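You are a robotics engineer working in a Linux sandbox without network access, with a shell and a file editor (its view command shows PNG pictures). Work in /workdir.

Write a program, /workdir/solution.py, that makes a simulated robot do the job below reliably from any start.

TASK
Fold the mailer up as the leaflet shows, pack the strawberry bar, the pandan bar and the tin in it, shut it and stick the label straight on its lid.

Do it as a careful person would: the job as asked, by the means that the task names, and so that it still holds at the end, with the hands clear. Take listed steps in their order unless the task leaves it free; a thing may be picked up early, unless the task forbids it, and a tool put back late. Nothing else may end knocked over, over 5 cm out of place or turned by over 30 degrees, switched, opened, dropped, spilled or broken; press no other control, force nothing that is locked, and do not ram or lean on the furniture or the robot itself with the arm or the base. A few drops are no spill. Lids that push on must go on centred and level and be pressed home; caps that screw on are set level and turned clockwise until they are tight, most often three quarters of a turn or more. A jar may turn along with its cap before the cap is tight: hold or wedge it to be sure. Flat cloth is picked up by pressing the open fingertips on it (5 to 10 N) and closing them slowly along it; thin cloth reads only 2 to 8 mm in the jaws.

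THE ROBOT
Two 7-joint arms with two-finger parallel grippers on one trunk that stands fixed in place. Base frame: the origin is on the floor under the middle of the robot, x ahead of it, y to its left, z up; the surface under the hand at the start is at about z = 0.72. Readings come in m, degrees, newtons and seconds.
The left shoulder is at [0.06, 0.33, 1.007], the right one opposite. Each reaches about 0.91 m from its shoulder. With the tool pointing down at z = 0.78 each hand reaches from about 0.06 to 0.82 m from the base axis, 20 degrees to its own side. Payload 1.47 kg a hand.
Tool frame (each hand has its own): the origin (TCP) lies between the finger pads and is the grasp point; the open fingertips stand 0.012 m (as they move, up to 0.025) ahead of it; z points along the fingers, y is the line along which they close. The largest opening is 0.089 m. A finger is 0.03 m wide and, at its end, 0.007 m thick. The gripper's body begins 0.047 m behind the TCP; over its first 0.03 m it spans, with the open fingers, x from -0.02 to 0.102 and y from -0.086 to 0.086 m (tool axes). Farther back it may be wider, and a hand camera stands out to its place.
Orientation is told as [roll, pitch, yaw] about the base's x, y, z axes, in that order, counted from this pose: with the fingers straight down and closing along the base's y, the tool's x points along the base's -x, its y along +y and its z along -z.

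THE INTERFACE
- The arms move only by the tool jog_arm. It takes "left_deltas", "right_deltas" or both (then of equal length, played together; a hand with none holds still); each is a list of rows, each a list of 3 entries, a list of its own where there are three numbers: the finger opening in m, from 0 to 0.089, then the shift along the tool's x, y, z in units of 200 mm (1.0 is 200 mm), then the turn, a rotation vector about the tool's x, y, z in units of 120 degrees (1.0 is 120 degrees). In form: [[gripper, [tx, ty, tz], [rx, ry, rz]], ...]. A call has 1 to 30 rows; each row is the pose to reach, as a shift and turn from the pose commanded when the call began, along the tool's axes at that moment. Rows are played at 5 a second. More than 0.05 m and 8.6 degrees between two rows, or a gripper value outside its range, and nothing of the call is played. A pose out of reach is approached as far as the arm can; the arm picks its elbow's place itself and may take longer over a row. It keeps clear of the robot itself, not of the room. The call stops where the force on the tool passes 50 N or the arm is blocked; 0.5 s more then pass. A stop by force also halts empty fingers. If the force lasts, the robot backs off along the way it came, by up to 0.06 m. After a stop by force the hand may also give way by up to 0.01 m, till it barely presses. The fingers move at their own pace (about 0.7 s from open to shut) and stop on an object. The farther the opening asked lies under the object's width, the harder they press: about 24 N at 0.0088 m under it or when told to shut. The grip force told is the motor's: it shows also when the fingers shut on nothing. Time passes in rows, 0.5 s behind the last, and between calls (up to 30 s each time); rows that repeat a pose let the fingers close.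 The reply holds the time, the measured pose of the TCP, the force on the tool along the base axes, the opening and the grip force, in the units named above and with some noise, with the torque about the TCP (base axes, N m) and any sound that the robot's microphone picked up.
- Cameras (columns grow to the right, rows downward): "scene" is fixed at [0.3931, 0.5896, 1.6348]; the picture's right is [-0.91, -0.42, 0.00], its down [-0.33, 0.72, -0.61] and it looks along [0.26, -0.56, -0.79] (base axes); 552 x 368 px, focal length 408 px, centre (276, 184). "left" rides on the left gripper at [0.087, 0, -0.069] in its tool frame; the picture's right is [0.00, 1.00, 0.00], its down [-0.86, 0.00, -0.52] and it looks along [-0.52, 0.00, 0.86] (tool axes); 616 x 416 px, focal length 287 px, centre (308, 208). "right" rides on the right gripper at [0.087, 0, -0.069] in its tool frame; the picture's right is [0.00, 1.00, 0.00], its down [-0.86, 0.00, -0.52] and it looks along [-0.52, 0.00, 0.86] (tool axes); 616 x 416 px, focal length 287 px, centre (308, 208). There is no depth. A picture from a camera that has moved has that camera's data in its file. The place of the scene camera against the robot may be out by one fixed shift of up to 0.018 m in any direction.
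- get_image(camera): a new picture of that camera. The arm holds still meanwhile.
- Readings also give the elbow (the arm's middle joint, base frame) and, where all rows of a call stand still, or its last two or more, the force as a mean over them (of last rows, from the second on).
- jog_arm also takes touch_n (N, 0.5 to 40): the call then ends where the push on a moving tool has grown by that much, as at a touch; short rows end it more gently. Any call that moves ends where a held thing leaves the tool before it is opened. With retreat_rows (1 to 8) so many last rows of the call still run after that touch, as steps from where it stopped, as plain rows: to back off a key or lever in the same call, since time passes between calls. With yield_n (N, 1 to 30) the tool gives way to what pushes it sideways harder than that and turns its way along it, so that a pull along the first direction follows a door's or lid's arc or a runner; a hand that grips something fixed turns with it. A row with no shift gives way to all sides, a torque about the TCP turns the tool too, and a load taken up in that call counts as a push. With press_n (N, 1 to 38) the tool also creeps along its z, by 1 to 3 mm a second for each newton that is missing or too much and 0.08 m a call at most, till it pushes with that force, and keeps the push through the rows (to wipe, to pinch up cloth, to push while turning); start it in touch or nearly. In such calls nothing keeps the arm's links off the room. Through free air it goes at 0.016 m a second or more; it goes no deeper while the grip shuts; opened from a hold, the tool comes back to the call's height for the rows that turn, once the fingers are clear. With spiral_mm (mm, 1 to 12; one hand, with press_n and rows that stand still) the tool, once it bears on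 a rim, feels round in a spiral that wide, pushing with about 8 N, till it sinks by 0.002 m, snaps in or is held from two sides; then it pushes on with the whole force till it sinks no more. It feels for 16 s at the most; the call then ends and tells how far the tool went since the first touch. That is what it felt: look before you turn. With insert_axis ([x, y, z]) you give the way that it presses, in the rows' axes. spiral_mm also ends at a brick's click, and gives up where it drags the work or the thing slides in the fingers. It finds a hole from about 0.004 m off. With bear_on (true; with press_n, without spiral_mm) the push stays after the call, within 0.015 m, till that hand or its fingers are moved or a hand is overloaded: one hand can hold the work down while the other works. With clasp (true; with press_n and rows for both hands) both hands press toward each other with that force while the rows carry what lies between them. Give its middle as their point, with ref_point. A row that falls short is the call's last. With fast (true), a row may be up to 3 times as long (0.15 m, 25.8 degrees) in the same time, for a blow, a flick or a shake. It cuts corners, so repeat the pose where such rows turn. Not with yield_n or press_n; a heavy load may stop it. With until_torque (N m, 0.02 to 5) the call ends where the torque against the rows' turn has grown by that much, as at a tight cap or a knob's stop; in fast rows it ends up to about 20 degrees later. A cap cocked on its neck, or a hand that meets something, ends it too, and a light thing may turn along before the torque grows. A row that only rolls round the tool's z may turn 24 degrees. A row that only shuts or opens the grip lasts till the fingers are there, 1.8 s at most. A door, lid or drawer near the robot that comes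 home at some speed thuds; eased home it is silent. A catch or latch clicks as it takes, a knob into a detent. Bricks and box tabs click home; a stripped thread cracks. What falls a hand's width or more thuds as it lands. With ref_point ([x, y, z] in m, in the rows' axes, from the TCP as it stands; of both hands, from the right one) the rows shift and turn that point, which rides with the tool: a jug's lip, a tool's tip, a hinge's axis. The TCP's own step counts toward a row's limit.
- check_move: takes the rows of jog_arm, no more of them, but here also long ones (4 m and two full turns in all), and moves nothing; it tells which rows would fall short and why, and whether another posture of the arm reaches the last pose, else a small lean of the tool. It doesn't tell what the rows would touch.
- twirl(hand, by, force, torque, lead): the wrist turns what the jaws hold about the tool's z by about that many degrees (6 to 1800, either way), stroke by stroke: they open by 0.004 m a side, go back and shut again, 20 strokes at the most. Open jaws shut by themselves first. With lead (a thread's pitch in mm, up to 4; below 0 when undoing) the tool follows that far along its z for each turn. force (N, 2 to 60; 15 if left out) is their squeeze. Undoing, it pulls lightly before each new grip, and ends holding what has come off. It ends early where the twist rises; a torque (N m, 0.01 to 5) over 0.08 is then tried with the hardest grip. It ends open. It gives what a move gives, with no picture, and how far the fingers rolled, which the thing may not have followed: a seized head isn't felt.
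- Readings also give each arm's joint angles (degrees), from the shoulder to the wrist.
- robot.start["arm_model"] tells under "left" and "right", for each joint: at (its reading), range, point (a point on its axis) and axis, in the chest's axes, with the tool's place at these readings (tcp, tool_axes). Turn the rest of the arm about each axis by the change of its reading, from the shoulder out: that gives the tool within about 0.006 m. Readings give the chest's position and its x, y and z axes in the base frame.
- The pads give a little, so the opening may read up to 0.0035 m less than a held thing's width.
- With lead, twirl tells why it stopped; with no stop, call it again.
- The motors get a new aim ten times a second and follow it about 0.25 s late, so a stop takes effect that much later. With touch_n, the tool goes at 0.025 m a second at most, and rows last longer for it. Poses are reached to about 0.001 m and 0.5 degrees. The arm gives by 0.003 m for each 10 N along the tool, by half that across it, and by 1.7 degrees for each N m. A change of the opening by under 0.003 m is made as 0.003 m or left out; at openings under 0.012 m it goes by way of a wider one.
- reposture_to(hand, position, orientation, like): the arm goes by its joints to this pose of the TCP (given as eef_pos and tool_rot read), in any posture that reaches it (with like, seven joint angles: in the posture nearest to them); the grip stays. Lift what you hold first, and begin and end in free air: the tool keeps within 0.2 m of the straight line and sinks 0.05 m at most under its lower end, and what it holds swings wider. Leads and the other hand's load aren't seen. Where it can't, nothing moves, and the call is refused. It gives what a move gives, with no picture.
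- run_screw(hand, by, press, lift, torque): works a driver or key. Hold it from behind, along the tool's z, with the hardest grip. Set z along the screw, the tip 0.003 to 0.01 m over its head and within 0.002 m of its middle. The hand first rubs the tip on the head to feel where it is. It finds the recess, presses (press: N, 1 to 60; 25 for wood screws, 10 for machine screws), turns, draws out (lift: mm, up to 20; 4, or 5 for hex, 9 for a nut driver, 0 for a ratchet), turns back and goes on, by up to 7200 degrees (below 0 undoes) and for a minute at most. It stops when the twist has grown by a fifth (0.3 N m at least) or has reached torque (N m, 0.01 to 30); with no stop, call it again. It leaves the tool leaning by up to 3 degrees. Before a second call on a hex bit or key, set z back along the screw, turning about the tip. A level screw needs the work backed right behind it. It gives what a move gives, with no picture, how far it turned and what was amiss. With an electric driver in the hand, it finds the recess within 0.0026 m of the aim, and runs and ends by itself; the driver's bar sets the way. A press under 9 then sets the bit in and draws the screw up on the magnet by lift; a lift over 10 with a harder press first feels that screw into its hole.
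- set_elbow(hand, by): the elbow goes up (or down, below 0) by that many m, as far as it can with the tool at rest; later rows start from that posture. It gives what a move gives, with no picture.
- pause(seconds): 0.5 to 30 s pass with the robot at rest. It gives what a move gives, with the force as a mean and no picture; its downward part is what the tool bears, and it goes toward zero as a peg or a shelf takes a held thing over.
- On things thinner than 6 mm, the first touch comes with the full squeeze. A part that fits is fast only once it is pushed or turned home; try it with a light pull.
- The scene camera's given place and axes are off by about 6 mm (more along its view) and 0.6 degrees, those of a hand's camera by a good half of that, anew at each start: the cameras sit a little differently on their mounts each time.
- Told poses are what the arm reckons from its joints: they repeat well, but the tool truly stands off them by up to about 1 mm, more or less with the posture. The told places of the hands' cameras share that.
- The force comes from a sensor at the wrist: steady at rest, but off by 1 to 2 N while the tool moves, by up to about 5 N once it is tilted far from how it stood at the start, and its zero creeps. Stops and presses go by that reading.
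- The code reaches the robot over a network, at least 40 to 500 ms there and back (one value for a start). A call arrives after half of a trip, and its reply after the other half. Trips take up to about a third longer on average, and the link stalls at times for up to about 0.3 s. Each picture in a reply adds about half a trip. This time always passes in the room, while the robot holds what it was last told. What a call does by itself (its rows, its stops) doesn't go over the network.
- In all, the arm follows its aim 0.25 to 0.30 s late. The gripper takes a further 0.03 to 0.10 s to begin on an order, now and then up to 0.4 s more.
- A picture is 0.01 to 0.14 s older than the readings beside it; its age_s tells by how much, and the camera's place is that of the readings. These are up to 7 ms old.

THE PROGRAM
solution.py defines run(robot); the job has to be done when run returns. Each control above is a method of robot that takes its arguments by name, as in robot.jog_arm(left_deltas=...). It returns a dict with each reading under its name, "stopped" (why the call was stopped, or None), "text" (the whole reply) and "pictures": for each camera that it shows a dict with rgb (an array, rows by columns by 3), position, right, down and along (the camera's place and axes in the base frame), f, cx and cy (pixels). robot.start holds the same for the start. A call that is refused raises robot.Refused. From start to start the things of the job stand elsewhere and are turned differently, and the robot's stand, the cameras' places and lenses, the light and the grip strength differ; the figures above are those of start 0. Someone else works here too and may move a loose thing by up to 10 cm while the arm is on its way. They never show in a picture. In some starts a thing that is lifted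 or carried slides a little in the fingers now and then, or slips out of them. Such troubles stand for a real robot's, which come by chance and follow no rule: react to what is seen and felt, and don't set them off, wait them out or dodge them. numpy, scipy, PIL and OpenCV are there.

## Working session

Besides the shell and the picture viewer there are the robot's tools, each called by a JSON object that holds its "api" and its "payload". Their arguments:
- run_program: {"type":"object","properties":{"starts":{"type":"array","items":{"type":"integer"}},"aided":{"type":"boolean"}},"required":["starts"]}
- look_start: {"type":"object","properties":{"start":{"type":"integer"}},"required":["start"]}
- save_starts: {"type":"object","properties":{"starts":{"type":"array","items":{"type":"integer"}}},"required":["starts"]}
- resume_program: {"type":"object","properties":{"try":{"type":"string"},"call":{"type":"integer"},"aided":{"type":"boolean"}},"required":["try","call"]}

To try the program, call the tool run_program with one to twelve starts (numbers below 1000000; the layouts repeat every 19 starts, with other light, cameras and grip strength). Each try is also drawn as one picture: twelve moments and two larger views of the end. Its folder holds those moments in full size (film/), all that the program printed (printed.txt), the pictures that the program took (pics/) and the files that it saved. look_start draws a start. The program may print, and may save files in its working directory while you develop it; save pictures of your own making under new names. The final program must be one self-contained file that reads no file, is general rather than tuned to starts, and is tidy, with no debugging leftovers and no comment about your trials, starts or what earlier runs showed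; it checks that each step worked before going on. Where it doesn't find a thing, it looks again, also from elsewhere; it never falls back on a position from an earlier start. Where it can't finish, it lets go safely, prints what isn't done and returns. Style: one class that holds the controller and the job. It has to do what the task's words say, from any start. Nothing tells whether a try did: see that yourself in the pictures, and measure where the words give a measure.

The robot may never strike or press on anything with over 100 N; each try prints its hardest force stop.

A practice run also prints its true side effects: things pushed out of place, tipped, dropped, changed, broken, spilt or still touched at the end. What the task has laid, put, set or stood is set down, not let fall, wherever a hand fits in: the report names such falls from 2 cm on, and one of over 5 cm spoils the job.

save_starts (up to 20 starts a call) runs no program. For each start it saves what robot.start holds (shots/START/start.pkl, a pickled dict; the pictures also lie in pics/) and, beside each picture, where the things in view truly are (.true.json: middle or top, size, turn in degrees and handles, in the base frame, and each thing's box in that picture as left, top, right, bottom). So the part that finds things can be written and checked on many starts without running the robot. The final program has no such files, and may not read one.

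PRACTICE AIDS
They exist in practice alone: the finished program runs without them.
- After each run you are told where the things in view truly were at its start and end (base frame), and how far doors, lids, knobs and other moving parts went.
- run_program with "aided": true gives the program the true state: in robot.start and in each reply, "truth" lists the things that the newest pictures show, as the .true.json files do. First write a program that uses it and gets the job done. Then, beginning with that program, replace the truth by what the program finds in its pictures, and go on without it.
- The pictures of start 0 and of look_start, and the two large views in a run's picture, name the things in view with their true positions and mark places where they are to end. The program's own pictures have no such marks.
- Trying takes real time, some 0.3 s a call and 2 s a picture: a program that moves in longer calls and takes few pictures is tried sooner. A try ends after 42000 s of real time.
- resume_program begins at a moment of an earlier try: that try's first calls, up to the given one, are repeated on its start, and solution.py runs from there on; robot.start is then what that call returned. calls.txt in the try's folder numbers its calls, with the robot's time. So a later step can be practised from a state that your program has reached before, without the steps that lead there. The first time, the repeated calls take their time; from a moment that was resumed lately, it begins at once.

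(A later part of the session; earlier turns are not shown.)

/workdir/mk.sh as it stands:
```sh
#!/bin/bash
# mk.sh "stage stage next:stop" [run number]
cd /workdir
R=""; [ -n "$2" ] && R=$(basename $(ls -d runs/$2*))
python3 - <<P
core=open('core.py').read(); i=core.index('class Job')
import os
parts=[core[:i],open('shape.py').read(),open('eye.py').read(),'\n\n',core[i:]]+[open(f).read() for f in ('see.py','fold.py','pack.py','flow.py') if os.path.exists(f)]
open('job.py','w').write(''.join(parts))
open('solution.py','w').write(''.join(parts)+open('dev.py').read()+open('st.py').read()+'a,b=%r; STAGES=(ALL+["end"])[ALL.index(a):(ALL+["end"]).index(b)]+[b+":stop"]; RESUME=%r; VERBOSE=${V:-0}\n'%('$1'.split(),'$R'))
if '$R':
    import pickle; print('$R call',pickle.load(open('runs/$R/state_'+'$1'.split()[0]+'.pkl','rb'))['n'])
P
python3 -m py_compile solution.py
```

```bash
cd /workdir && cat eye.py see.py
```

```text
# ---- pictures

def log_colours(rgb):
    """Per pixel: log of red over green, log of green over blue, and the lightness."""
    logs = np.log(cv2.GaussianBlur(rgb.astype(np.float32), (0, 0), 0.6) + 4)
    return logs[..., 0] - logs[..., 1], logs[..., 1] - logs[..., 2], np.exp(logs.mean(2))


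def colour_cast(rgb):
    """The tint of the white table, which is the brightest large thing in view."""
    red, yellow, light = log_colours(rgb)
    bright = (light > np.percentile(light, 80)) & (rgb.max(2) < 250)
    return np.median(red[bright]), np.median(yellow[bright])


def ramp(value, low, high):
    return np.clip((value - low) / (high - low), 0, 1)


def filled(image):
    """A colour map without the holes that glare and print leave in it."""
    mask = cv2.morphologyEx((image > 0.5).astype(np.uint8), cv2.MORPH_CLOSE, np.ones((3, 3)))
    for contour in cv2.findContours(mask, cv2.RETR_EXTERNAL, cv2.CHAIN_APPROX_SIMPLE)[0]:
        cv2.fillPoly(mask, [cv2.convexHull(contour) if np.ptp(contour, axis=0).max() < 130 else contour], 1)
    return np.maximum(image, cv2.erode(mask, np.ones((3, 3))))


def colour_maps(rgb, cast):
    """How much each pixel looks like each kind of thing, from 0 to 1."""
    red, yellow, level = log_colours(rgb)
    red, yellow, light = red - cast[0], yellow - cast[1], level / np.percentile(level, 88)
    brown, hue = 1.53 * red + 2.53 * yellow, 0.86 * red - 0.52 * yellow
    card = ramp(brown, 0.1, 0.9) * ramp(np.abs(hue), 0.22, 0.12)
    berry = filled(ramp(hue, 0.18, 0.36) * ramp(hue * level, 4, 8))
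    pandan = filled(ramp(-red, 0.1, 0.4) * ramp(-red * level, 4, 8))
    no_bar = 1 - cv2.dilate(np.maximum(berry, pandan), np.ones((5, 5)))
    return {'card': card, 'no card': 1 - card, 'light': light,
            'label': ramp(cv2.morphologyEx(light, cv2.MORPH_CLOSE, np.ones((5, 5))), 0.3, 0.9),
            'board': ramp(light, 0.72, 0.55) * ramp(light, 0.15, 0.25) * (1 - card),
            'strawberry bar': berry, 'pandan bar': pandan, 'tin': filled(ramp(brown, 0.25, 0.65) * no_bar)}


def project(view, points):
    local = (points - view.place) @ view.axes
    return view.centre + view.focal * local[..., :2] / np.maximum(local[..., 2:], 1)


def remounted(view, mount):
    """A camera's place and axes, shifted (mm) and turned (degrees) on its mount."""
    return view.place + view.axes @ mount[:3], view.axes @ turn(mount[3:], 1)


def sample(image, pixels):
    pixels = pixels.astype(np.float32) - 0.5
    return cv2.remap(image, pixels[..., 0], pixels[..., 1], cv2.INTER_LINEAR)


def silhouette(view, solids):
    """The mask of some convex solids in a view."""
    mask = np.zeros(view.known.shape, np.uint8)
    for solid in solids:
        hull = cv2.convexHull(np.round(8 * project(view, solid) - 4).clip(-1e6, 1e6).astype(np.int32))
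        cv2.fillConvexPoly(mask, hull, 1, shift=3)
    return mask.astype(np.float32)


def outline(view, solids):
    """Points along the solids' common outline: the corners they lie between, how far along, and the normals."""
    first, found = 0, []
    for solid in solids:
        pixels = project(view, solid).astype(np.float32)
        ring = cv2.convexHull(pixels, returnPoints=False)[:, 0]
        for a, b in zip(ring, np.roll(ring, -1)):
            along = pixels[b] - pixels[a]
            length = np.linalg.norm(along)
            count = min(int(length / 4), 150)
            found += [(first + a, first + b, (i + 0.5) / count, along[1] / length, -along[0] / length) for i in range(count)]
        first += len(solid)
    found = np.reshape(found, (-1, 5))
    return found[:, :2].astype(int), found[:, 2:3], found[:, 3:]


def refine(views, kind, model, start, spread, spans=(10, 6, 4, 3, 3)):
    """Fit the outline of model(values, view), a list of convex solids, to the edges of one kind of colour.

    Gives the values and the share of the outline that then lies on an edge.
    """
    start, spread = np.array(start, float), np.array(spread, float)
    values, support = start, 0.
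    for span in spans:
        rows, misses, hits = [np.diag(1 / spread)], [(start - values) / spread], []
        for view in views:
            solids = model(values, view)
            ends, part, normal = outline(view, solids)

            def pixels(solids):
                corners = np.vstack(solids)
                return project(view, corners[ends[:, 0]] * (1 - part) + corners[ends[:, 1]] * part)

            if not len(ends):
                continue
            here, steps = pixels(solids), np.arange(-span - 2, span + 2.1, 0.5)
            across = here[:, None] + normal[:, None] * steps[:, None]
            usable = (sample(view.known, across).min(1) > 0.5) & (sample(silhouette(view, solids), across[:, steps == 2])[:, 0] < 0.3)
            profile = sample(view.maps[kind], across)
            fall = np.maximum(profile[:, :-6] - profile[:, 6:], 0)
            middle = steps[3:-3]
            best = np.argmax(fall * (1 - 0.4 * np.abs(middle) / span), 1)
            peak = np.maximum(fall - 0.4 * fall[np.arange(len(best)), best, None], 0) * (np.abs(middle - middle[best, None]) < 2.1)
            miss = peak @ middle / (peak.sum(1) + 1e-6)
            strong = usable & (fall[np.arange(len(best)), best] > 0.3)
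            weight = strong / np.hypot(1, 4 * miss / span)
            slopes = [((pixels(model(values + step, view)) - here) * normal).sum(1) / 0.1 for step in 0.1 * np.eye(len(values))]
            rows.append(np.transpose(slopes) * weight[:, None])
            misses.append(miss * weight)
            hits += list((strong & (np.abs(miss) < 1.5))[usable])
        values = values + np.linalg.lstsq(np.vstack(rows), np.concatenate(misses), rcond=None)[0]
        support = np.sum(hits) / max(len(hits), 20)
    return values, support


def ground_points(middle, half, cell, height):
    steps = cell * np.arange(-half // cell, half // cell + 1)
    x, y = np.meshgrid(middle[0] + steps, middle[1] + steps)
    return np.dstack([x, y, np.full_like(x, height)]).astype(float)


def search(views, kind, points, inside, outside, yaws):
    """The best match, on a level grid of points, for polygons of one colour that lie within others of another.

    Gives (x, y, yaw) and a score that is 1 for a perfect match.
    """
    seen = sum(sample(view.known, project(view, points)) for view in views)
    evidence = sum(sample((2 * view.maps[kind] - 1) * view.known, project(view, points)) for view in views)
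    evidence /= np.maximum(seen, 1)
    cell = points[0, 1, 0] - points[0, 0, 0]
    half = int(max(np.linalg.norm(polygon, axis=1).max() for polygon in outside) / cell) + 1
    best = -1., None
    for yaw in yaws:
        masks = np.zeros((2, 2 * half + 1, 2 * half + 1), np.uint8)
        for mask, polygons in zip(masks, (inside, outside)):
            for polygon in polygons:
                corners = np.array(polygon) @ turn(Z, yaw)[:2, :2].T / cell + half
                cv2.fillPoly(mask, [np.round(8 * corners).astype(np.int32)], 1, shift=3)
        ring = masks[1] > masks[0]
        kernel = (masks[0] / masks[0].sum() - ring / ring.sum()).astype(np.float32) / 2
        score = cv2.filter2D(evidence, -1, kernel, borderType=cv2.BORDER_CONSTANT)
        if score.max() > best[0]:
            best = score.max(), np.r_[points.reshape(-1, 3)[score.argmax(), :2], yaw]
    return best[1], best[0]


def ring_score(view, points, radius):
    """For each point of a level millimetre grid, the share of a circle round it that runs along an edge."""
    image = cv2.GaussianBlur(np.log(sample(view.maps['light'], project(view, points)) + 0.08), (0, 0), 0.8)
    down, across = np.gradient(image)
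    edge = (across + 1j * down) ** 2 / (across ** 2 + down ** 2 + 1e-3)
    steps = np.arange(-radius - 5, radius + 6)
    offset = steps + 1j * steps[:, None]
    kernel = np.exp(2j * np.angle(offset) - ((np.abs(offset) - radius) / 2) ** 2)
    return sum(cv2.filter2D(part(edge), -1, part(kernel)) for part in (np.real, np.imag)) / np.abs(kernel).sum()


def measure_mailer(views, place, folds, expected, table):
    """The mailer's place and fold angles that best explain the card in the views, and the fit's support."""
    folds = {**folds, **expected}
    names = list(folds)
    start = np.r_[place, list(folds.values())]
    evidence = [(2 * view.maps['card'] - 1) * view.known for view in views]

    def model(values, _=None):
        return placed(mailer_solids(dict(zip(names, values[3:]))), values, table)

    def overlap(values):
        solids = model(values)
        covered = sum(np.vdot(silhouette(view, solids), e) for view, e in zip(views, evidence))
        return covered - 3 * np.abs(values - start)[3:].sum()

    def climb(values, free, sizes):
        best = overlap(values)
        for size in sizes:
            for step in [sign * size * (0.4 if i == 2 else 1) * unit[i] for i in free for sign in (1, -1)] * 2:
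                while (score := overlap(values + step)) > best:
                    values, best = values + step, score
        return values

    unit, worked = np.eye(len(start)), [3 + names.index(name) for name in expected]
    values = climb(start, range(3), (8, 3))
    for i in worked:
        angles = [start[i], *range(-50 if names[i - 3].endswith(('ear', 'tuck')) else 0, 131, 10)]
        values = max((values + (angle - values[i]) * unit[i] for angle in angles), key=overlap)
    values = climb(values, [0, 1, 2, *worked], (16, 6))
    values = climb(values, range(len(start)), (3,))
    values, support = refine(views, 'card', model, values, [6, 6, 4] + [2] * len(names), (8, 5, 3, 3))
    return values[:3], dict(zip(names, values[3:])), support

    # ---- seeing

    def snap(self, hand):
        """A picture of a hand's camera, made ready for measuring."""
        self.call('pause', seconds=0.5)
        picture = self.picture(hand)
        cast = self.cast.setdefault(hand, colour_cast(picture['rgb']))
        axes = Rotation.from_matrix(np.transpose([picture[k] for k in ('right', 'down', 'along')])).as_matrix()
        view = SimpleNamespace(hand=hand, place=1000 * np.array(picture['position']), axes=axes, focal=picture['f'],
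                               centre=np.array([picture['cx'], picture['cy']]), maps=colour_maps(picture['rgb'], cast),
                               known=np.ones(picture['rgb'].shape[:2], np.float32))
        view.place, view.axes = remounted(view, self.mount[hand])
        view.known -= cv2.dilate(silhouette(view, finger_solids(self.measured(hand))), np.ones((19, 19)))
        return view

    def picture(self, hand):
        return self.robot.get_image(camera=hand)['pictures'][hand]

    def peer(self, hand, target, *how):
        """A picture of a target from a viewpoint."""
        at = viewpoint(target, *how)
        self.approach(hand, [at], min(CLEAR, at[0][2]))
        if self.aim[hand][2] > 0:
            self.move(hand, at)
        return self.snap(hand)

    def survey(self, attempt):
        """Find the blank, true up both hand cameras on its outline and note what stands round it."""
        views, outlines = [], [panel[3] for panel in PANELS.values()]
        self.stand_back()
        for side in (1, -1):
            self.set_frame((0, 0, 0), side)
            views.append(self.peer(self.near, (470 + 40 * attempt, 180 - 70 * attempt, 0), 560, 200))
            place, score = search(views, 'card', ground_points((480, 50), 500, 6, self.table + 2), outlines,
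                                  [box(-150, 330, -170, 170), box(-80, 80, -270, 270)], range(-60, 61, 3))
            if score < 0.55:
                raise RuntimeError('the blank is not in sight')
            target = min(place[0] + 70, 520), max(side * place[1], -40), 0
            views += [self.peer(self.near, target, *how) for how in TRUING_VIEWS]
            self.park(self.near)
        blank = mailer_solids({})

        def as_seen(values, view):
            origin, axes = remounted(view, values[3:9] if view.hand == 'left' else values[9:])
            return [(s - origin) @ axes @ view.axes.T + view.place for s in placed(blank, values, self.table)]

        values, support = refine(views, 'card', as_seen, [*place] + 12 * [0], [30, 30, 10] + 2 * [4, 4, 4, .5, .5, .5],
                                 (14, 10, 6, 4, 3, 3))
        self.S(f'survey {score:.2f} {support:.2f} {values.round(1)}')
        if support < 0.75:
            raise RuntimeError('the pictures of the blank do not agree')
        self.place = values[:3]
        for view in views:
            view.place, view.axes = remounted(view, values[3:9] if view.hand == 'left' else values[9:])
        self.mount = {'left': self.mount['left'] + values[3:9], 'right': self.mount['right'] + values[9:]}
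        self.find_surroundings(views)

    def find_surroundings(self, views):
        """The table's front edge, the sample board and the label on its feeder."""
        points = ground_points(self.place - [150, 0, 0], 300, 2, self.table)
        shares = [sample(v.known * (1 - silhouette(v, self.mailer())), project(v, points)) for v in views]
        light = sum(sample(v.maps['light'], project(v, points)) * share for v, share in zip(views, shares))
        profile = light.sum(0) / (sum(shares).sum(0) + 1)
        profile = np.maximum(profile, 0.5 * profile.max())[points[0, :, 0] < self.place[0] - 50]
        self.edge = points[0, 2 + np.argmax(profile[4:] - profile[:-4]), 0]
        self.board, score = search(views, 'board', ground_points(self.place + [150, -300, 0], 330, 5, self.table + 6),
                                   [BOARD], [grown(BOARD, 20)], range(0, 180, 5))
        self.S(f'edge {self.edge:.0f} board {self.board.round()} {score:.2f}')
        if score < 0.4:
            raise RuntimeError('the sample board is not in sight')
        self.label = self.find_label(views, self.place + [170, 300, 0], 330)

    def find_label(self, views, near, reach, kind='label', frame=(box(-22, 95, -59, 59), LABEL)):
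        """The white label, framed by its dark feeder or by other polygons."""
        height = self.table + FEEDER_HEIGHT
        place, score = search(views, kind, ground_points(near, reach, 4, height), [LABEL], frame, range(-44, 45, 4))
        place, support = refine(views, kind, lambda v, _: placed([prism(LABEL, 0, 0.2)], v, height), place, (5, 5, 8),
                                (6, 4, 3, 3))
        self.report_label(place, score, support)
        if score < 0.4:
            raise RuntimeError('the label is not where it should be')
        return place

    def mailer(self):
        return placed(mailer_solids(self.folds), self.place, self.table)

    def look(self, expected=None):
        """Measure the mailer's place and folds from both sides; the folds just worked on may be at any angle."""
        for attempt in range(3):
            views = []
            for hand in HANDS:
                self.rise(hand)
            for side in (1, -1):
                self.set_frame((*self.place[:2], 0), side)
                views.append(self.peer(self.near, (10, 20, 70), 400 + 40 * attempt, 190 + 10 * attempt, 8, 28))
            self.place, folds, support = measure_mailer(views, self.place, self.folds, expected or {}, self.table)
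            self.report(views, folds, support, expected)
            if support > 0.45:
                self.folds = folds
                return
        raise RuntimeError('the mailer does not look as it should')

    # ---- placing the mailer

    def best_place(self, stage, side):
        """The cheapest place for a stage, by the arms' comfort and the room there and on the way; and its cost."""
        ideal, leeway, supports, tall, low = SITES[stage]
        flat = self.folds.get('back', 0) < 70
        if self.folds.get('front', 0) < 70:
            supports = supports + [(10, 150), (10, -150)]
        grid = np.mgrid[330:self.place[0] + 30 if flat else 620:12, -170:210:12, -24:25:4].reshape(3, -1).T
        places = np.vstack([self.place, grid])
        cost = (((places * [1, side, side] - ideal) / leeway) ** 2).sum(1)
        cost[1:] += 0.9
        margin = np.r_[4, np.full(len(grid), 12)]
        for x, y in supports:
            cost += np.maximum(self.edge + margin - places[:, 0] - x * cos(places[:, 2]) + side * y * sin(places[:, 2]), 0)
        feeder, board = (placed([prism(p, 0, 0)[:4]], at, 0)[0] for p, at in ((FEEDER, self.label), (BOARD, self.board)))
        for polygon, height, rooms in [(feeder, 80, tall), (board, 35, low)] + [(p, 35, [PICKING_ROOM]) for p in self.loose]:
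            card = [(*np.sort(s[:, 0])[[0, -1]], *np.sort(side * s[:, 1])[[0, -1]])
                    for s in mailer_solids(self.folds) if s[:, 2].min() < height]
            cost += np.maximum(12 - clearance(places, side, polygon, card + rooms), 0) ** 2 / 25
            for part in (0.33, 0.66):
                cost += np.maximum(4 - clearance(self.place + part * (places - self.place), side, polygon, card), 0) ** 2 / 25
        return places[np.argmin(cost)], cost.min()

    def make_room(self, stage, *sides):
        """Move the mailer where a stage is best done, from the better of the sides, and work in that frame."""
        side = min(sides, key=lambda s: self.best_place(stage, s)[1])
        for _ in range(2):
            place, cost = self.best_place(stage, side)
            self.S(f'room {stage} {side} {self.place.round()} -> {place.round()} cost {cost:.1f}')
            if np.allclose(place, self.place):
                break
            (self.carry if self.folds.get('front', 0) > 70 else self.drag)(place)
            self.place = place
            self.look()
        self.set_frame(self.place, side)

    def drag(self, place):
        """Slide the mailer to (x, y, yaw) under both hands, which bear on its flat side panels."""
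        ends, place = {}, place + CREEP * (place - self.place)
        for side in (1, -1):
            options = []
            for camera in (215, 180, 145):
                start = pose([10, 150, 5], tool(camera, -8, 25))
                self.set_frame(place, side)
                end = self.to_base(start)
                self.set_frame(self.place, side)
                options.append((self.posture(self.near, [up(start, 300), start, self.to_frame(end)])[0], start, end))
            _, start, end = max(options, key=lambda option: option[0])
            self.approach(self.near, [start, self.to_frame(end)])
            ends[self.near] = self.to_base(start), end
        self.set_frame((0, 0, 0))
        start, end = ({h: self.to_frame(ends[h][i]) for h in HANDS} for i in (0, 1))
        self.move('left', up(start['left'], 10), other=[up(start['right'], 10)], step=45)
        for hand in HANDS:
            self.hold_down(hand, start[hand], 13)
        sunk = {h: self.aimed(h)[0] - start[h][0] for h in HANDS}
        self.held = {}
        self.move('left', shifted(end['left'], sunk['left']), other=[shifted(end['right'], sunk['right'])], step=12, angle=3, settle=1)
        self.S('dragged')
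        self.move('left', up(end['left'], 10), other=[up(end['right'], 10)], step=8)

    def carry(self, place):
        """Move the mailer to (x, y, yaw) by its upright front wall."""
        grip, options = pose([-56.4, 0, 48], tool(90)), []
        for side in (1, -1):
            self.set_frame(place, side)
            end = self.to_base(grip)
            self.set_frame(self.place, side)
            end = self.to_frame(end)
            options.append((self.posture(self.near, [up(grip, 300), grip, end])[0], side, end))
        _, side, end = max(options, key=lambda option: option[0])
        self.set_frame(self.place, side)
        hand = self.near
        self.park(self.far)
        self.approach(hand, [grip, end])
        self.move(hand, opened(up(grip, 70), 44), step=45)
        self.move(hand, opened(grip, 44), step=20)
        self.move(hand, grip, settle=1)
        self.move(hand, up(grip, 1), up(end, 1), end, step=10, angle=3)
        self.move(hand, opened(end, 30), opened(up(end, 60), 30))
```

```bash
cd /workdir && cat dev.py st.py lk.py; ./mk.sh "survey end"; ls runs | tail -8
```

```text
import pickle
np.set_printoptions(suppress=True)
SHORT=lambda n:n.replace('mailer ','').replace(' wall','').replace('left ','L').replace('right ','R').replace(' ','').replace('backear','be').replace('frontear','fe').replace('lidwing','w').replace('wing','w').replace('outer','o').replace('inner','i').replace('flap','')
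class Dev(Job):
    def note(s,o,name):
        s.n+=1
        if o.get('truth'):
            s.new=set()
            for t in o['truth']: s.T[t['name']]=t; s.new.add(t['name'])
        s.log.append({k:v for k,v in o.items() if k!='pictures'}); s.log[-1].update(n=s.n,name=name)
    def call(s,name,**kw):
        try: o=getattr(s.robot,name)(**kw)
        except s.robot.Refused as e: print(f'  !{s.n} refused',kw.get('hand'),str(e)[:70]); raise
        s.note(o,name); s.reply=o
        x=[l for l in o['text'].split('\n') if l and not l.startswith(('left_','right_','chest','time_s','stops so')) and 'joints allow' not in l]
        x=[l for l in x if not('touch_n' in kw and 'as was asked' in l) and not(name=='reposture_to' and 'went by' in l) and name!='pause']
        if x:
            s.trace.append(f'  !{s.n} '+' / '.join(x)[:200])
            if x!=['heard: click, click']: print(s.trace[-1][:130])
        return o
    def picture(s,cam):
        o=s.robot.get_image(camera=cam); s.note(o,'get_image'); s.rgb=o['pictures'][cam]['rgb']; return o['pictures'][cam]
    pic=picture
    def snap(s,h):
        v=Job.snap(s,h); v.rgb=s.rgb; return v
    def approach(s,h,path,*a,**k):
        e=Job.approach(s,h,path,*a,**k)
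        if e<5 and VERBOSE: print('  ease',h,round(e))
        return e
    def true_place(s):
        m=s.T['mailer']; return np.array([1000*m['centre'][0],1000*m['centre'][1],(m['yaw']+180)%180-90])
    def move(s,*a,**k):
        try: Job.move(s,*a,**k)
        except RuntimeError: s.S('STOP',a[0],1); s.pic('scene'); raise
    def S(s,tag,h=None,loud=0):
        h=h or s.near; f=lambda v,n=1:' '.join(f'{x:.{n}f}' for x in v); t=f"{tag}: F {f(s.force(h))} g {s.opening(h):.0f}/{s.reply[h+'_finger_force']:.0f}"
        if tag.startswith(('room','survey','label')) or 'board' in tag: t=tag
        elif 'mailer' in s.T:
            m=s.T['mailer']; c=s.axes.T@(1000*np.array(m['centre'])-s.origin)
            ang={SHORT(n):s.T[n]['now'] for n in sorted(s.new) if 'now' in s.T[n] and n.startswith('mailer')}
            t+=' | '+' '.join(f'{k}={v:.0f}' for k,v in ang.items() if abs(v-s.shown.get(k,0))>1.5); s.shown.update({k:v for k,v in ang.items() if abs(v-s.shown.get(k,0))>1.5})
            if 'mailer' in s.new and (np.abs(c[:2]).max()>2.5 or m['tilt']): t+=f" | {f(c,0)} {m['yaw']} t{m['tilt']}"
        s.trace.append(f'{s.n} {t}')
        if VERBOSE or loud: print(t)
    def report(s,views,folds,support,expected):
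        tr={SHORT(n):t['now'] for n,t in s.T.items() if 'now' in t}; t=f'look@{s.n} s{support:.2f}'
        if 'mailer' in s.T: t+=f' err {(s.place-s.true_place()).round(1)}'
        t+=' '+' '.join(f"{SHORT(k)}={v:.0f}"+(f"({tr[SHORT(k)]:.0f})" if SHORT(k) in tr else '') for k,v in folds.items() if k in (expected or {}) or abs(v-tr.get(SHORT(k),v))>6)
        s.trace.append(t)
        if support<0.8 or any(folds[k]<v-8 for k,v in (expected or {}).items() if k!='lid') or 'mailer' in s.T and np.abs(s.place-s.true_place()).max()>3: print(t)
        pickle.dump(dict(views=[{**{k:getattr(v,k) for k in('hand','place','axes','focal','centre')},'known':v.known>0.5,'png':cv2.imencode('.png',v.rgb)[1],'cast':s.cast[v.hand]} for v in views],place=s.place,folds=s.folds,found=folds,expected=expected,T=dict(s.T)),open(f'look_{s.n}.pkl','wb'))
    def report_item(s,item,place,score,support):
        t=s.T.get(item); s.S(f'spot {item[:3]} {place.round()} {score:.2f} {support:.2f}'+(f" err {(place[:2]-1000*np.array(t['centre'][:2])).round(1)}" if t else ''),'right')
    def report_label(s,place,score,support):
        t=s.T.get('label'); s.S(f'label {place.round(1)} {score:.2f} {support:.2f}'+(f" err {(place-[*(1000*np.array(t['centre'][:2])),t['yaw']+90]).round(1)}" if t else ''))
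    def report_slip(s,item,grip,values,support,view):
        t=s.T.get(item); x=''
        if t:
            h=s.measured('right'); c=grip[1]@h[1].T@(1000*np.array(t['centre'])-h[0])+grip[0]-[0,0,9]; x=f" true centre {c.round(1)} t{t['tilt']}"
        s.S(f'slip {values.round(1)} {support:.2f}'+x,'right',np.abs(values).max()>3)
def run(robot):
    c=Dev.__new__(Dev)
    if RESUME:
        c.__dict__.update(pickle.load(open(f'/workdir/runs/{RESUME}/state_{STAGES[0].split(":")[0]}.pkl','rb'))); c.robot=robot; c.reply={**c.last,**robot.start}
    else:
        c.n=0; c.shown={}; c.T={t['name']:t for t in robot.start.get('truth') or []}; c.new=set(c.T); c.__init__(robot)
    c.log=[]; c.trace=[]
    def wrap(name,step):
        def go():
            c.last={k:v for k,v in c.reply.items() if k!='pictures'}
            pickle.dump({k:v for k,v in c.__dict__.items() if k not in('robot','reply','log','rgb','steps')},open(f'state_{name}.pkl','wb')); c.trace.append(f'== {name} @{c.n} t={c.reply["time_s"]:.0f}')
            if name=='shut' and 'mailer' in c.T: print(*[rel(c,n) for n in ITEMS],sep='; ')
            if name in STAGES: step()
        return go
    S={k:wrap(n,f) for n,(k,f) in zip(ALL,c.steps().items()) if n in STAGES or n+':stop' in STAGES}; c.steps=lambda:S
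    try: c.do()
    finally: pickle.dump(c.log,open('log.pkl','wb')); open('trace.txt','w').write('\n'.join(c.trace)+'\n')

def rel(c,n):
    if n not in c.T: return n
    t=c.T[n]; m=c.true_place(); p=turn(Z,-m[2])@(1000*np.array(t['centre'])-[m[0],m[1],720]); return f"{n[:3]} {p.round(0).astype(int)} {(t['yaw']-m[2]+90)%180-90:.0f} t{t['tilt']}"
def rep(c,tag,f0):
    t=c.T.get('label')
    if t: c.S(f"lab {tag} g {c.opening('left'):.1f} {rel(c,'label')}",None,tag=='dabbed')
ALL='survey back front side side2 pack shut label'.split()
exec(open('/workdir/job.py').read())
import glob,pickle,sys,time
np.set_printoptions(suppress=True,linewidth=200,precision=1)
SHORT=lambda n:n.replace('mailer ','').replace(' wall','').replace('left ','L').replace('right ','R').replace(' ','').replace('backear','be').replace('frontear','fe').replace('lidwing','w').replace('wing','w').replace('outer','o').replace('inner','i').replace('flap','')
def load(f):
    d=pickle.load(open(f,'rb')); V=[]
    for v in d['views']:
        rgb=cv2.imdecode(v['png'],1)
        V.append(SimpleNamespace(**{k:v[k] for k in('hand','place','axes','focal','centre')},known=v['known'].astype(np.float32),rgb=rgb,maps=colour_maps(rgb,v['cast'])))
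    d['V']=V; d['tr']={SHORT(n):t['now'] for n,t in d['T'].items() if 'now' in t}
    m=d['T'].get('mailer'); d['tp']=m and np.array([1000*m['centre'][0],1000*m['centre'][1],(m['yaw']+180)%180-90])
    return d
def files(pat): return sorted(glob.glob(f'/workdir/runs/{pat}*/look_*.pkl'),key=lambda f:(f.split('look_')[0],int(f.split('look_')[1][:-4])))
def draw(V,place,folds,out,k=1):
    ims=[]
    for v in V:
        im=cv2.resize(v.rgb,None,fx=k,fy=k).copy()
        for s in placed(mailer_solids(folds),place,720):
            h=cv2.convexHull((8*(k*project(v,s)-.5)).astype(np.int32)); cv2.polylines(im,[h],True,(0,0,255),1,cv2.LINE_AA,3)
        ims.append(im)
    cv2.imwrite(out,np.hstack(ims)[...,::-1])
069_start46
069_start52
070_start46
070_start54
071_start57
071_start58
071_start59
071_start60
```

{"api": "run_program", "payload": {"starts": [62,64,68,70], "aided": true}}

```text
start 62: the program ran to its end; ended at 1098 s after 506 calls; force stops 1, the hardest at 50 N; side effects: none; picture: runs/072_start62/film.png
truly, at the start (base frame, m): mailer middle [0.388, 0.1, 0.721], turned -88.0 degrees; strawberry bar middle [0.686, -0.116, 0.735], turned 180.0 degrees; mailer inside top [0.392, 0.1, 0.723], turned -88.0 degrees; pandan bar middle [0.688, -0.19, 0.735], turned -177.0 degrees; tin middle [0.579, -0.154, 0.738], turned -178.0 degrees; label middle [0.562, 0.351, 0.795], turned -107.0 degrees; mailer left back ear middle [0.478, 0.218, 0.721], turned to 0.0 degrees (shut 90.0, open 0.0); mailer left lid wing middle [0.571, 0.216, 0.721], turned to 0.0 degrees (shut 90.0, open 0.0); mailer left outer wall middle [0.385, 0.231, 0.721], turned to -0.0 degrees (shut 90.0, open 0.0); label feeder middle [0.597, 0.34, 0.757], turned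 -107.0 degrees; mailer left wall top middle [0.383, 0.272, 0.721], turned to 0.0 degrees (shut 90.0, open 0.0); mailer back wall middle [0.483, 0.103, 0.721], turned to -0.0 degrees (shut 90.0, open 0.0); mailer left inner wall middle [0.382, 0.312, 0.721], turned to 0.0 degrees (shut 90.0, open 0.0); mailer lid middle [0.575, 0.106, 0.721], turned to -0.0 degrees (shut 90.0, open 0.0); mailer left front ear middle [0.293, 0.213, 0.721], turned to -0.0 degrees (shut 90.0, open 0.0); mailer tuck flap middle [0.663, 0.108, 0.721], turned to -0.0 degrees (shut 90.0, open 0.0)
truly, at the end (base frame, m): mailer middle [0.389, 0.044, 0.721], turned -95.0 degrees; strawberry bar middle [0.686, -0.116, 0.735], turned 180.0 degrees; mailer inside top [0.393, 0.044, 0.723], turned -95.0 degrees; pandan bar middle [0.688, -0.19, 0.735], turned -177.0 degrees; label middle [0.562, 0.351, 0.795], turned -107.0 degrees; mailer left lid wing middle [0.46, 0.148, 0.851], turned to -1.3 degrees (shut 90.0, open 0.0); mailer left wall top middle [0.397, 0.134, 0.796], turned to 91.1 degrees (shut 90.0, open 0.0); label feeder middle [0.597, 0.34, 0.757], turned -107.0 degrees; barcode reader clear key middle [0.316, 0.638, 0.763], slid to -0.0 (shut 0.0, open 0.002); mailer tuck flap middle [0.453, 0.039, 0.94], turned to -0.0 degrees (shut 90.0, open 0.0); mailer right lid wing middle [0.44, -0.071, 0.851], turned to -0.9 degrees (shut 90.0, open 0.0); mailer left outer wall middle [0.397, 0.138, 0.759], turned to 89.6 degrees (shut 90.0, open 0.0); barcode reader power key middle [0.33, 0.662, 0.763], slid to -0.0 (shut 0.0, open 0.002); barcode reader middle [0.34, 0.64, 0.742], turned -30.0 degrees; mailer right inner wall middle [0.37, -0.167, 0.722], turned to 0.2 degrees (shut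 90.0, open 0.0); mailer lid middle [0.45, 0.039, 0.851], turned to -0.5 degrees (shut 90.0, open 0.0)
truly, parts that move: mailer left back ear turns from 90 (shut) to 0 (open) degrees: 0 at the start, -74.6 to 151.8 on the way, 89.5 at the end; mailer left lid wing turns from 90 (shut) to 0 (open) degrees: 0 at the start, -1.5 to 11.7 on the way, -1.3 at the end; mailer left outer wall turns from 90 (shut) to 0 (open) degrees: -0 at the start, -0 to 90.3 on the way, 89.6 at the end; mailer left wall top turns from 90 (shut) to 0 (open) degrees: 0 at the start, 0 to 92.1 on the way, 91.1 at the end; mailer back wall turns from 90 (shut) to 0 (open) degrees: -0 at the start, -0 to 161.4 on the way, 88.2 at the end; mailer left inner wall turns from 90 (shut) to 0 (open) degrees: 0 at the start, -0.1 to 109.2 on the way, 88.4 at the end; mailer lid turns from 90 (shut) to 0 (open) degrees: -0 at the start, -0.6 to 10.4 on the way, -0.5 at the end; mailer left front ear turns from 90 (shut) to 0 (open) degrees: -0 at the start, -63.4 to 154.2 on the way, 89.5 at the end
  !127 stopped in row 5 (left hand): the force on the tool passed its limit at 50 N (the readings are from after the stop); the co
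STOP: F 0.7 -2.9 3.9 g 0/22 |  | 355 45 2 -78.0 t0
Looking again: the left arm was stopped on its way.
look@142 s0.88 err [-0.1 -0.3  0.3] back=32(32) lid=1(0) tuck=-2(-0) Lbe=-2(0) Rbe=-2(0)
  !387 right hand out of reach, approached as far as the arm can: row 5 (row 5: the arm would meet the robot's body; short by 0.02
STOP: F 0.0 0.2 0.2 g 0/23 | Rbe=82
Looking again: the right arm was stopped on its way.
look@402 s0.98 err [ 0.4  0.6 -0.4] Rbe=81(82) Rfe=-30(-31)
  !421 right hand out of reach, approached as far as the arm can: row 5 (row 5: the arm would meet the robot's body; short by 0.02
STOP: F 0.1 0.3 0.2 g 0/23 | Rbe=87
Looking again: the right arm was stopped on its way.
look@436 s0.98 err [ 0.   0.6 -0.6] Rbe=81(87) Rfe=-30(-31)
  !455 right hand out of reach, approached as far as the arm can: row 5 (row 5: the arm would meet the robot's body; short by 0.02
STOP: F 0.4 0.3 0.2 g 0/23 | Rbe=90
Looking again: the right arm was stopped on its way.
look@470 s0.97 err [-0.3 -0.1  0.1] Rbe=81(90) Rfe=-30(-31)
  !489 right hand out of reach, approached as far as the arm can: row 5 (row 5: the arm would meet the robot's body; short by 0.02
STOP: F 0.2 0.1 0.2 g 0/22 | 
Looking again: the right arm was stopped on its way.
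look@504 s0.97 err [-0.   0.9 -0.2] Rbe=80(91) Rfe=-30(-31)
Giving up: the right front ear fold does not hold. Not done: lock the other side wall, pack the bars and the tin, shut the lid, stick the label on straight.

start 64: the program ran to its end; ended at 1340 s after 699 calls; force stops 0; side effects: none; picture: runs/072_start64/film.png
truly, at the start (base frame, m): mailer middle [0.419, 0.091, 0.721], turned -111.0 degrees; strawberry bar middle [0.591, -0.273, 0.735], turned 83.0 degrees; mailer inside top [0.423, 0.09, 0.723], turned -111.0 degrees; pandan bar middle [0.517, -0.266, 0.735], turned 86.0 degrees; tin middle [0.566, -0.162, 0.738], turned 85.0 degrees; label middle [0.564, 0.363, 0.795], turned -74.0 degrees; mailer left back ear middle [0.547, 0.165, 0.721], turned to 0.0 degrees (shut 90.0, open 0.0); mailer left outer wall middle [0.467, 0.213, 0.721], turned to -0.0 degrees (shut 90.0, open 0.0); mailer back wall middle [0.507, 0.057, 0.721], turned to -0.0 degrees (shut 90.0, open 0.0); mailer left wall top middle [0.481, 0.251, 0.721], turned to 0.0 degrees (shut 90.0, open 0.0); mailer left lid wing middle [0.632, 0.126, 0.721], turned to 0.0 degrees (shut 90.0, open 0.0); mailer left inner wall middle [0.496, 0.289, 0.721], turned to 0.0 degrees (shut 90.0, open 0.0); mailer lid middle [0.593, 0.024, 0.721], turned to -0.0 degrees (shut 90.0, open 0.0); mailer left front ear middle [0.375, 0.232, 0.721], turned to -0.0 degrees (shut 90.0, open 0.0); mailer front wall middle [0.332, 0.125, 0.721], turned to 0.0 degrees (shut 90.0, open 0.0); label feeder middle [0.599, 0.373, 0.757], turned -74.0 degrees
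truly, at the end (base frame, m): strawberry bar middle [0.448, 0.034, 0.732], turned 170.0 degrees; label middle [0.564, 0.363, 0.795], turned -74.0 degrees; label feeder middle [0.599, 0.373, 0.757], turned -74.0 degrees; mailer right wall top middle [0.424, -0.113, 0.796], turned to 93.6 degrees (shut 90.0, open 0.0); mailer right lid wing middle [0.423, -0.105, 0.779], turned to 90.1 degrees (shut 90.0, open 0.0); mailer right outer wall middle [0.423, -0.117, 0.759], turned to 89.7 degrees (shut 90.0, open 0.0); sample board middle [0.565, -0.231, 0.723], turned 85.0 degrees; mailer left wall top middle [0.451, 0.065, 0.797], turned to 89.6 degrees (shut 90.0, open 0.0); strawberry wafer multipack middle [0.801, -0.406, 0.977], turned 87.0 degrees; mailer left lid wing middle [0.447, 0.057, 0.779], turned to 90.5 degrees (shut 90.0, open 0.0); mailer left outer wall middle [0.451, 0.068, 0.759], turned to 89.6 degrees (shut 90.0, open 0.0)
truly, parts that move: mailer left back ear turns from 90 (shut) to 0 (open) degrees: 0 at the start, -72.5 to 152.3 on the way, 89.5 at the end; mailer left outer wall turns from 90 (shut) to 0 (open) degrees: -0 at the start, -0 to 90.3 on the way, 89.6 at the end; mailer back wall turns from 90 (shut) to 0 (open) degrees: -0 at the start, -0 to 160.8 on the way, 90.2 at the end; mailer left wall top turns from 90 (shut) to 0 (open) degrees: 0 at the start, -0.4 to 90.8 on the way, 89.6 at the end; mailer left lid wing turns from 90 (shut) to 0 (open) degrees: 0 at the start, 0 to 154.5 on the way, 90.5 at the end; mailer left inner wall turns from 90 (shut) to 0 (open) degrees: 0 at the start, 0 to 109.8 on the way, 89.8 at the end; mailer lid turns from 90 (shut) to 0 (open) degrees: -0 at the start, -0.9 to 79.2 on the way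, 79 at the end; mailer left front ear turns from 90 (shut) to 0 (open) degrees: -0 at the start, -69.8 to 154.3 on the way, 89.5 at the end
  !238 left hand out of reach, approached as far as the arm can: row 5 (row 5: the arm would meet the robot's body; short by 0.015
STOP: F 0.2 0.5 -0.4 g 0/23 | 
Looking again: the left arm was stopped on its way.
look@253 s0.94 err [-1.   0.1 -0.1] Lbe=81(80) Lfe=-35(-35)
  !271 left hand out of reach, approached as far as the arm can: row 5 (row 5: the arm would meet the robot's body; short by 0.017
STOP: F 0.4 0.5 -0.1 g 0/22 | 
Looking again: the left arm was stopped on its way.
look@286 s0.93 err [-1.2  0.1  0. ] Lbe=81(83) Lfe=-35(-35)
str [ 2 60 12] -2 t0; pan [  2 -59  12] 1 t0; tin [-17   0  15] 0 t0
Giving up: the lid does not go down. Not done: shut the lid, stick the label on straight.

start 68: the program ran to its end; ended at 721 s after 372 calls; force stops 0; side effects: none; picture: runs/072_start68/film.png
truly, at the start (base frame, m): mailer middle [0.407, 0.073, 0.721], turned -91.0 degrees; strawberry bar middle [0.522, -0.193, 0.735], turned -82.0 degrees; mailer inside top [0.411, 0.073, 0.723], turned -91.0 degrees; pandan bar middle [0.595, -0.18, 0.735], turned -79.0 degrees; tin middle [0.576, -0.293, 0.738], turned -80.0 degrees; label middle [0.591, 0.378, 0.795], turned -83.0 degrees; mailer right inner wall middle [0.402, -0.139, 0.721], turned to 0.0 degrees (shut 90.0, open 0.0); mailer left outer wall middle [0.41, 0.204, 0.721], turned to -0.0 degrees (shut 90.0, open 0.0); mailer left back ear middle [0.502, 0.186, 0.721], turned to 0.0 degrees (shut 90.0, open 0.0); mailer back wall middle [0.501, 0.071, 0.721], turned to -0.0 degrees (shut 90.0, open 0.0); mailer right wall top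 middle [0.403, -0.099, 0.721], turned to 0.0 degrees (shut 90.0, open 0.0); mailer left wall top middle [0.411, 0.245, 0.721], turned to 0.0 degrees (shut 90.0, open 0.0); sample board middle [0.559, -0.227, 0.723], turned -80.0 degrees; mailer left front ear middle [0.317, 0.191, 0.721], turned to -0.0 degrees (shut 90.0, open 0.0); mailer front wall middle [0.313, 0.076, 0.721], turned to 0.0 degrees (shut 90.0, open 0.0); mailer right outer wall middle [0.404, -0.058, 0.721], turned to -0.0 degrees (shut 90.0, open 0.0)
truly, at the end (base frame, m): mailer middle [0.402, 0.008, 0.721], turned -90.0 degrees; strawberry bar middle [0.522, -0.193, 0.735], turned -82.0 degrees; mailer inside top [0.406, 0.008, 0.723], turned -90.0 degrees; tin middle [0.576, -0.293, 0.738], turned -80.0 degrees; label middle [0.591, 0.378, 0.795], turned -83.0 degrees; mailer left lid wing middle [0.48, 0.117, 0.849], turned to 0.7 degrees (shut 90.0, open 0.0); mailer right lid wing middle [0.48, -0.102, 0.849], turned to 0.0 degrees (shut 90.0, open 0.0); mailer left inner wall middle [0.402, 0.22, 0.722], turned to -0.1 degrees (shut 90.0, open 0.0); mailer right inner wall middle [0.402, -0.204, 0.721], turned to 0.2 degrees (shut 90.0, open 0.0); label feeder middle [0.628, 0.383, 0.757], turned -83.0 degrees; mailer left wall top middle [0.402, 0.179, 0.722], turned to 0.3 degrees (shut 90.0, open 0.0); mailer right wall top middle [0.402, -0.164, 0.722], turned to -0.2 degrees (shut 90.0, open 0.0); mailer left front ear middle [0.332, 0.119, 0.758], turned to -33.5 degrees (shut 90.0, open 0.0); sample board middle [0.559, -0.227, 0.723], turned -80.0 degrees; mailer right front ear middle [0.332, -0.103, 0.758], turned to -33.5 degrees (shut 90.0, open 0.0); mailer left outer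 wall middle [0.402, 0.139, 0.721], turned to -0.0 degrees (shut 90.0, open 0.0)
truly, parts that move: mailer right inner wall turns from 90 (shut) to 0 (open) degrees: 0 at the start, 0 to 0.4 on the way, 0.2 at the end; mailer left outer wall turns from 90 (shut) to 0 (open) degrees: -0 at the start, -0 to 0.1 on the way, -0 at the end; mailer left back ear turns from 90 (shut) to 0 (open) degrees: 0 at the start, -72.1 to 151.6 on the way, 86.1 at the end; mailer back wall turns from 90 (shut) to 0 (open) degrees: -0 at the start, -0 to 160.7 on the way, 80.4 at the end; mailer right wall top turns from 90 (shut) to 0 (open) degrees: 0 at the start, -0.4 to 0.2 on the way, -0.2 at the end; mailer left wall top turns from 90 (shut) to 0 (open) degrees: 0 at the start, 0 to 0.4 on the way, 0.3 at the end; mailer left front ear turns from 90 (shut) to 0 (open) degrees: -0 at the start, -68.1 to -0 on the way, -33.5 at the end; mailer front wall turns from 90 (shut) to 0 (open) degrees: 0 at the start, 0 to 159.7 on the way, 89.9 at the end
  !264 left hand out of reach, approached as far as the arm can: row 5 (row 5: joint 2, 4 at its end (1 is at the shoulder); short
STOP: F -0.6 -0.3 0.0 g 0/22 | 
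Looking again: the left arm was stopped on its way.
look@279 s0.98 err [-0.4  1.1  0.1] Lbe=83(80) Lfe=-33(-34)
  !295 left hand out of reach, approached as far as the arm can: row 5 (row 5: joint 2, 4 at its end (1 is at the shoulder); short
STOP: F -0.4 0.0 -0.3 g 0/22 | 
Looking again: the left arm was stopped on its way.
look@310 s0.97 err [-0.   1.   0.1] Lbe=86(83) Lfe=-33(-34)
  !325 left hand out of reach, approached as far as the arm can: row 5 (row 5: joint 2, 4 at its end (1 is at the shoulder); short
STOP: F -0.5 -0.7 -0.2 g 0/23 | 
Looking again: the left arm was stopped on its way.
look@340 s0.97 err [-0.3  1.   0.1] Lbe=87(85) Lfe=-33(-34)
  !355 left hand out of reach, approached as far as the arm can: row 5 (row 5: joint 2, 4 at its end (1 is at the shoulder); short
STOP: F -0.6 -0.5 -0.3 g 0/23 | 
Looking again: the left arm was stopped on its way.
look@370 s0.97 err [-0.2 -0.1  0.2] Lbe=87(86) Lfe=-33(-34)
Giving up: the left front ear fold does not hold. Not done: lock one side wall, lock the other side wall, pack the bars and the tin, shut the lid, stick the label on straight.

start 70: the program ran to its end; ended at 784 s after 365 calls; force stops 0; side effects: none; picture: runs/072_start70/film.png
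truly, at the start (base frame, m): mailer middle [0.346, 0.15, 0.721], turned -83.0 degrees; strawberry bar middle [0.537, -0.072, 0.735], turned -93.0 degrees; mailer inside top [0.35, 0.15, 0.723], turned -83.0 degrees; pandan bar middle [0.611, -0.073, 0.735], turned -90.0 degrees; tin middle [0.57, -0.181, 0.738], turned -91.0 degrees; label middle [0.537, 0.44, 0.795], turned -77.0 degrees; label feeder middle [0.573, 0.448, 0.757], turned -77.0 degrees; mailer left back ear middle [0.425, 0.275, 0.721], turned to 0.0 degrees (shut 90.0, open 0.0); mailer left lid wing middle [0.518, 0.281, 0.721], turned to 0.0 degrees (shut 90.0, open 0.0); mailer left wall top middle [0.326, 0.32, 0.721], turned to 0.0 degrees (shut 90.0, open 0.0); mailer left inner wall middle [0.321, 0.36, 0.721], turned to 0.0 degrees (shut 90.0, open 0.0); mailer left outer wall middle [0.331, 0.28, 0.721], turned to -0.0 degrees (shut 90.0, open 0.0); sample board middle [0.566, -0.113, 0.723], turned -91.0 degrees; mailer right back ear middle [0.452, 0.046, 0.721], turned to 0.0 degrees (shut 90.0, open 0.0); mailer right inner wall middle [0.371, -0.061, 0.721], turned to 0.0 degrees (shut 90.0, open 0.0); mailer right lid wing middle [0.544, 0.062, 0.721], turned to 0.0 degrees (shut 90.0, open 0.0)
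truly, at the end (base frame, m): mailer middle [0.378, -0.003, 0.721], turned -90.0 degrees; mailer inside top [0.382, -0.003, 0.723], turned -90.0 degrees; pandan bar middle [0.611, -0.073, 0.735], turned -90.0 degrees; label middle [0.537, 0.44, 0.795], turned -77.0 degrees; label feeder middle [0.573, 0.448, 0.757], turned -77.0 degrees; mailer right lid wing middle [0.455, -0.113, 0.849], turned to 1.0 degrees (shut 90.0, open 0.0); mailer left lid wing middle [0.454, 0.107, 0.849], turned to 1.1 degrees (shut 90.0, open 0.0); mailer right inner wall middle [0.378, -0.215, 0.722], turned to 0.2 degrees (shut 90.0, open 0.0); mailer left inner wall middle [0.378, 0.209, 0.722], turned to 0.1 degrees (shut 90.0, open 0.0); mailer right wall top middle [0.378, -0.175, 0.722], turned to -0.2 degrees (shut 90.0, open 0.0); mailer left wall top middle [0.378, 0.169, 0.722], turned to 0.1 degrees (shut 90.0, open 0.0); mailer right front ear middle [0.306, -0.113, 0.758], turned to -36.4 degrees (shut 90.0, open 0.0); mailer right back ear middle [0.456, -0.112, 0.755], turned to -38.1 degrees (shut 90.0, open 0.0); mailer left front ear middle [0.306, 0.107, 0.758], turned to -36.4 degrees (shut 90.0, open 0.0); mailer tuck flap middle [0.469, -0.003, 0.937], turned to 0.0 degrees (shut 90.0, open 0.0); mailer right outer wall middle [0.378, -0.134, 0.722], turned to 0.0 degrees (shut 90.0, open 0.0)
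truly, parts that move: mailer left back ear turns from 90 (shut) to 0 (open) degrees: 0 at the start, -74 to 153 on the way, 88.2 at the end; mailer left lid wing turns from 90 (shut) to 0 (open) degrees: 0 at the start, 0 to 11.1 on the way, 1.1 at the end; mailer left wall top turns from 90 (shut) to 0 (open) degrees: 0 at the start, -0.2 to 0.8 on the way, 0.1 at the end; mailer left inner wall turns from 90 (shut) to 0 (open) degrees: 0 at the start, -0.1 to 0.6 on the way, 0.1 at the end; mailer left outer wall turns from 90 (shut) to 0 (open) degrees: -0 at the start, -0 to 0.3 on the way, -0 at the end; mailer right back ear turns from 90 (shut) to 0 (open) degrees: 0 at the start, -74 to 0 on the way, -38.1 at the end; mailer right inner wall turns from 90 (shut) to 0 (open) degrees: 0 at the start, 0 to 0.8 on the way, 0.2 at the end; mailer right lid wing turns from 90 (shut) to 0 (open) degrees: 0 at the start, 0 to 1.5 on the way, 1 at the end
  !252 left hand out of reach, approached as far as the arm can: row 5 (row 5: the arm would meet the robot's body; short by 0.011
STOP: F -0.6 -2.5 3.5 g 0/22 | 
Looking again: the left arm was stopped on its way.
look@267 s0.92 err [ 0.5  0.4 -0.3] Lbe=81(81) Lfe=-35(-36)
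Looking again: the left arm cannot reach its work.
look@310 s0.94 err [ 0.  -0.6 -0.1] Lbe=87(84) Lfe=-35(-36)
Looking again: the left arm cannot reach its work.
look@337 s0.94 err [ 0.2  0.4 -0.1] Lbe=88(87) Lfe=-35(-36)
Looking again: the left arm cannot reach its work.
look@363 s0.94 err [-0.1  0.2 -0. ] Lbe=85(88) Lfe=-35(-36)
Giving up: the left front ear fold does not hold. Not done: lock one side wall, lock the other side wall, pack the bars and the tin, shut the lid, stick the label on straight.
```

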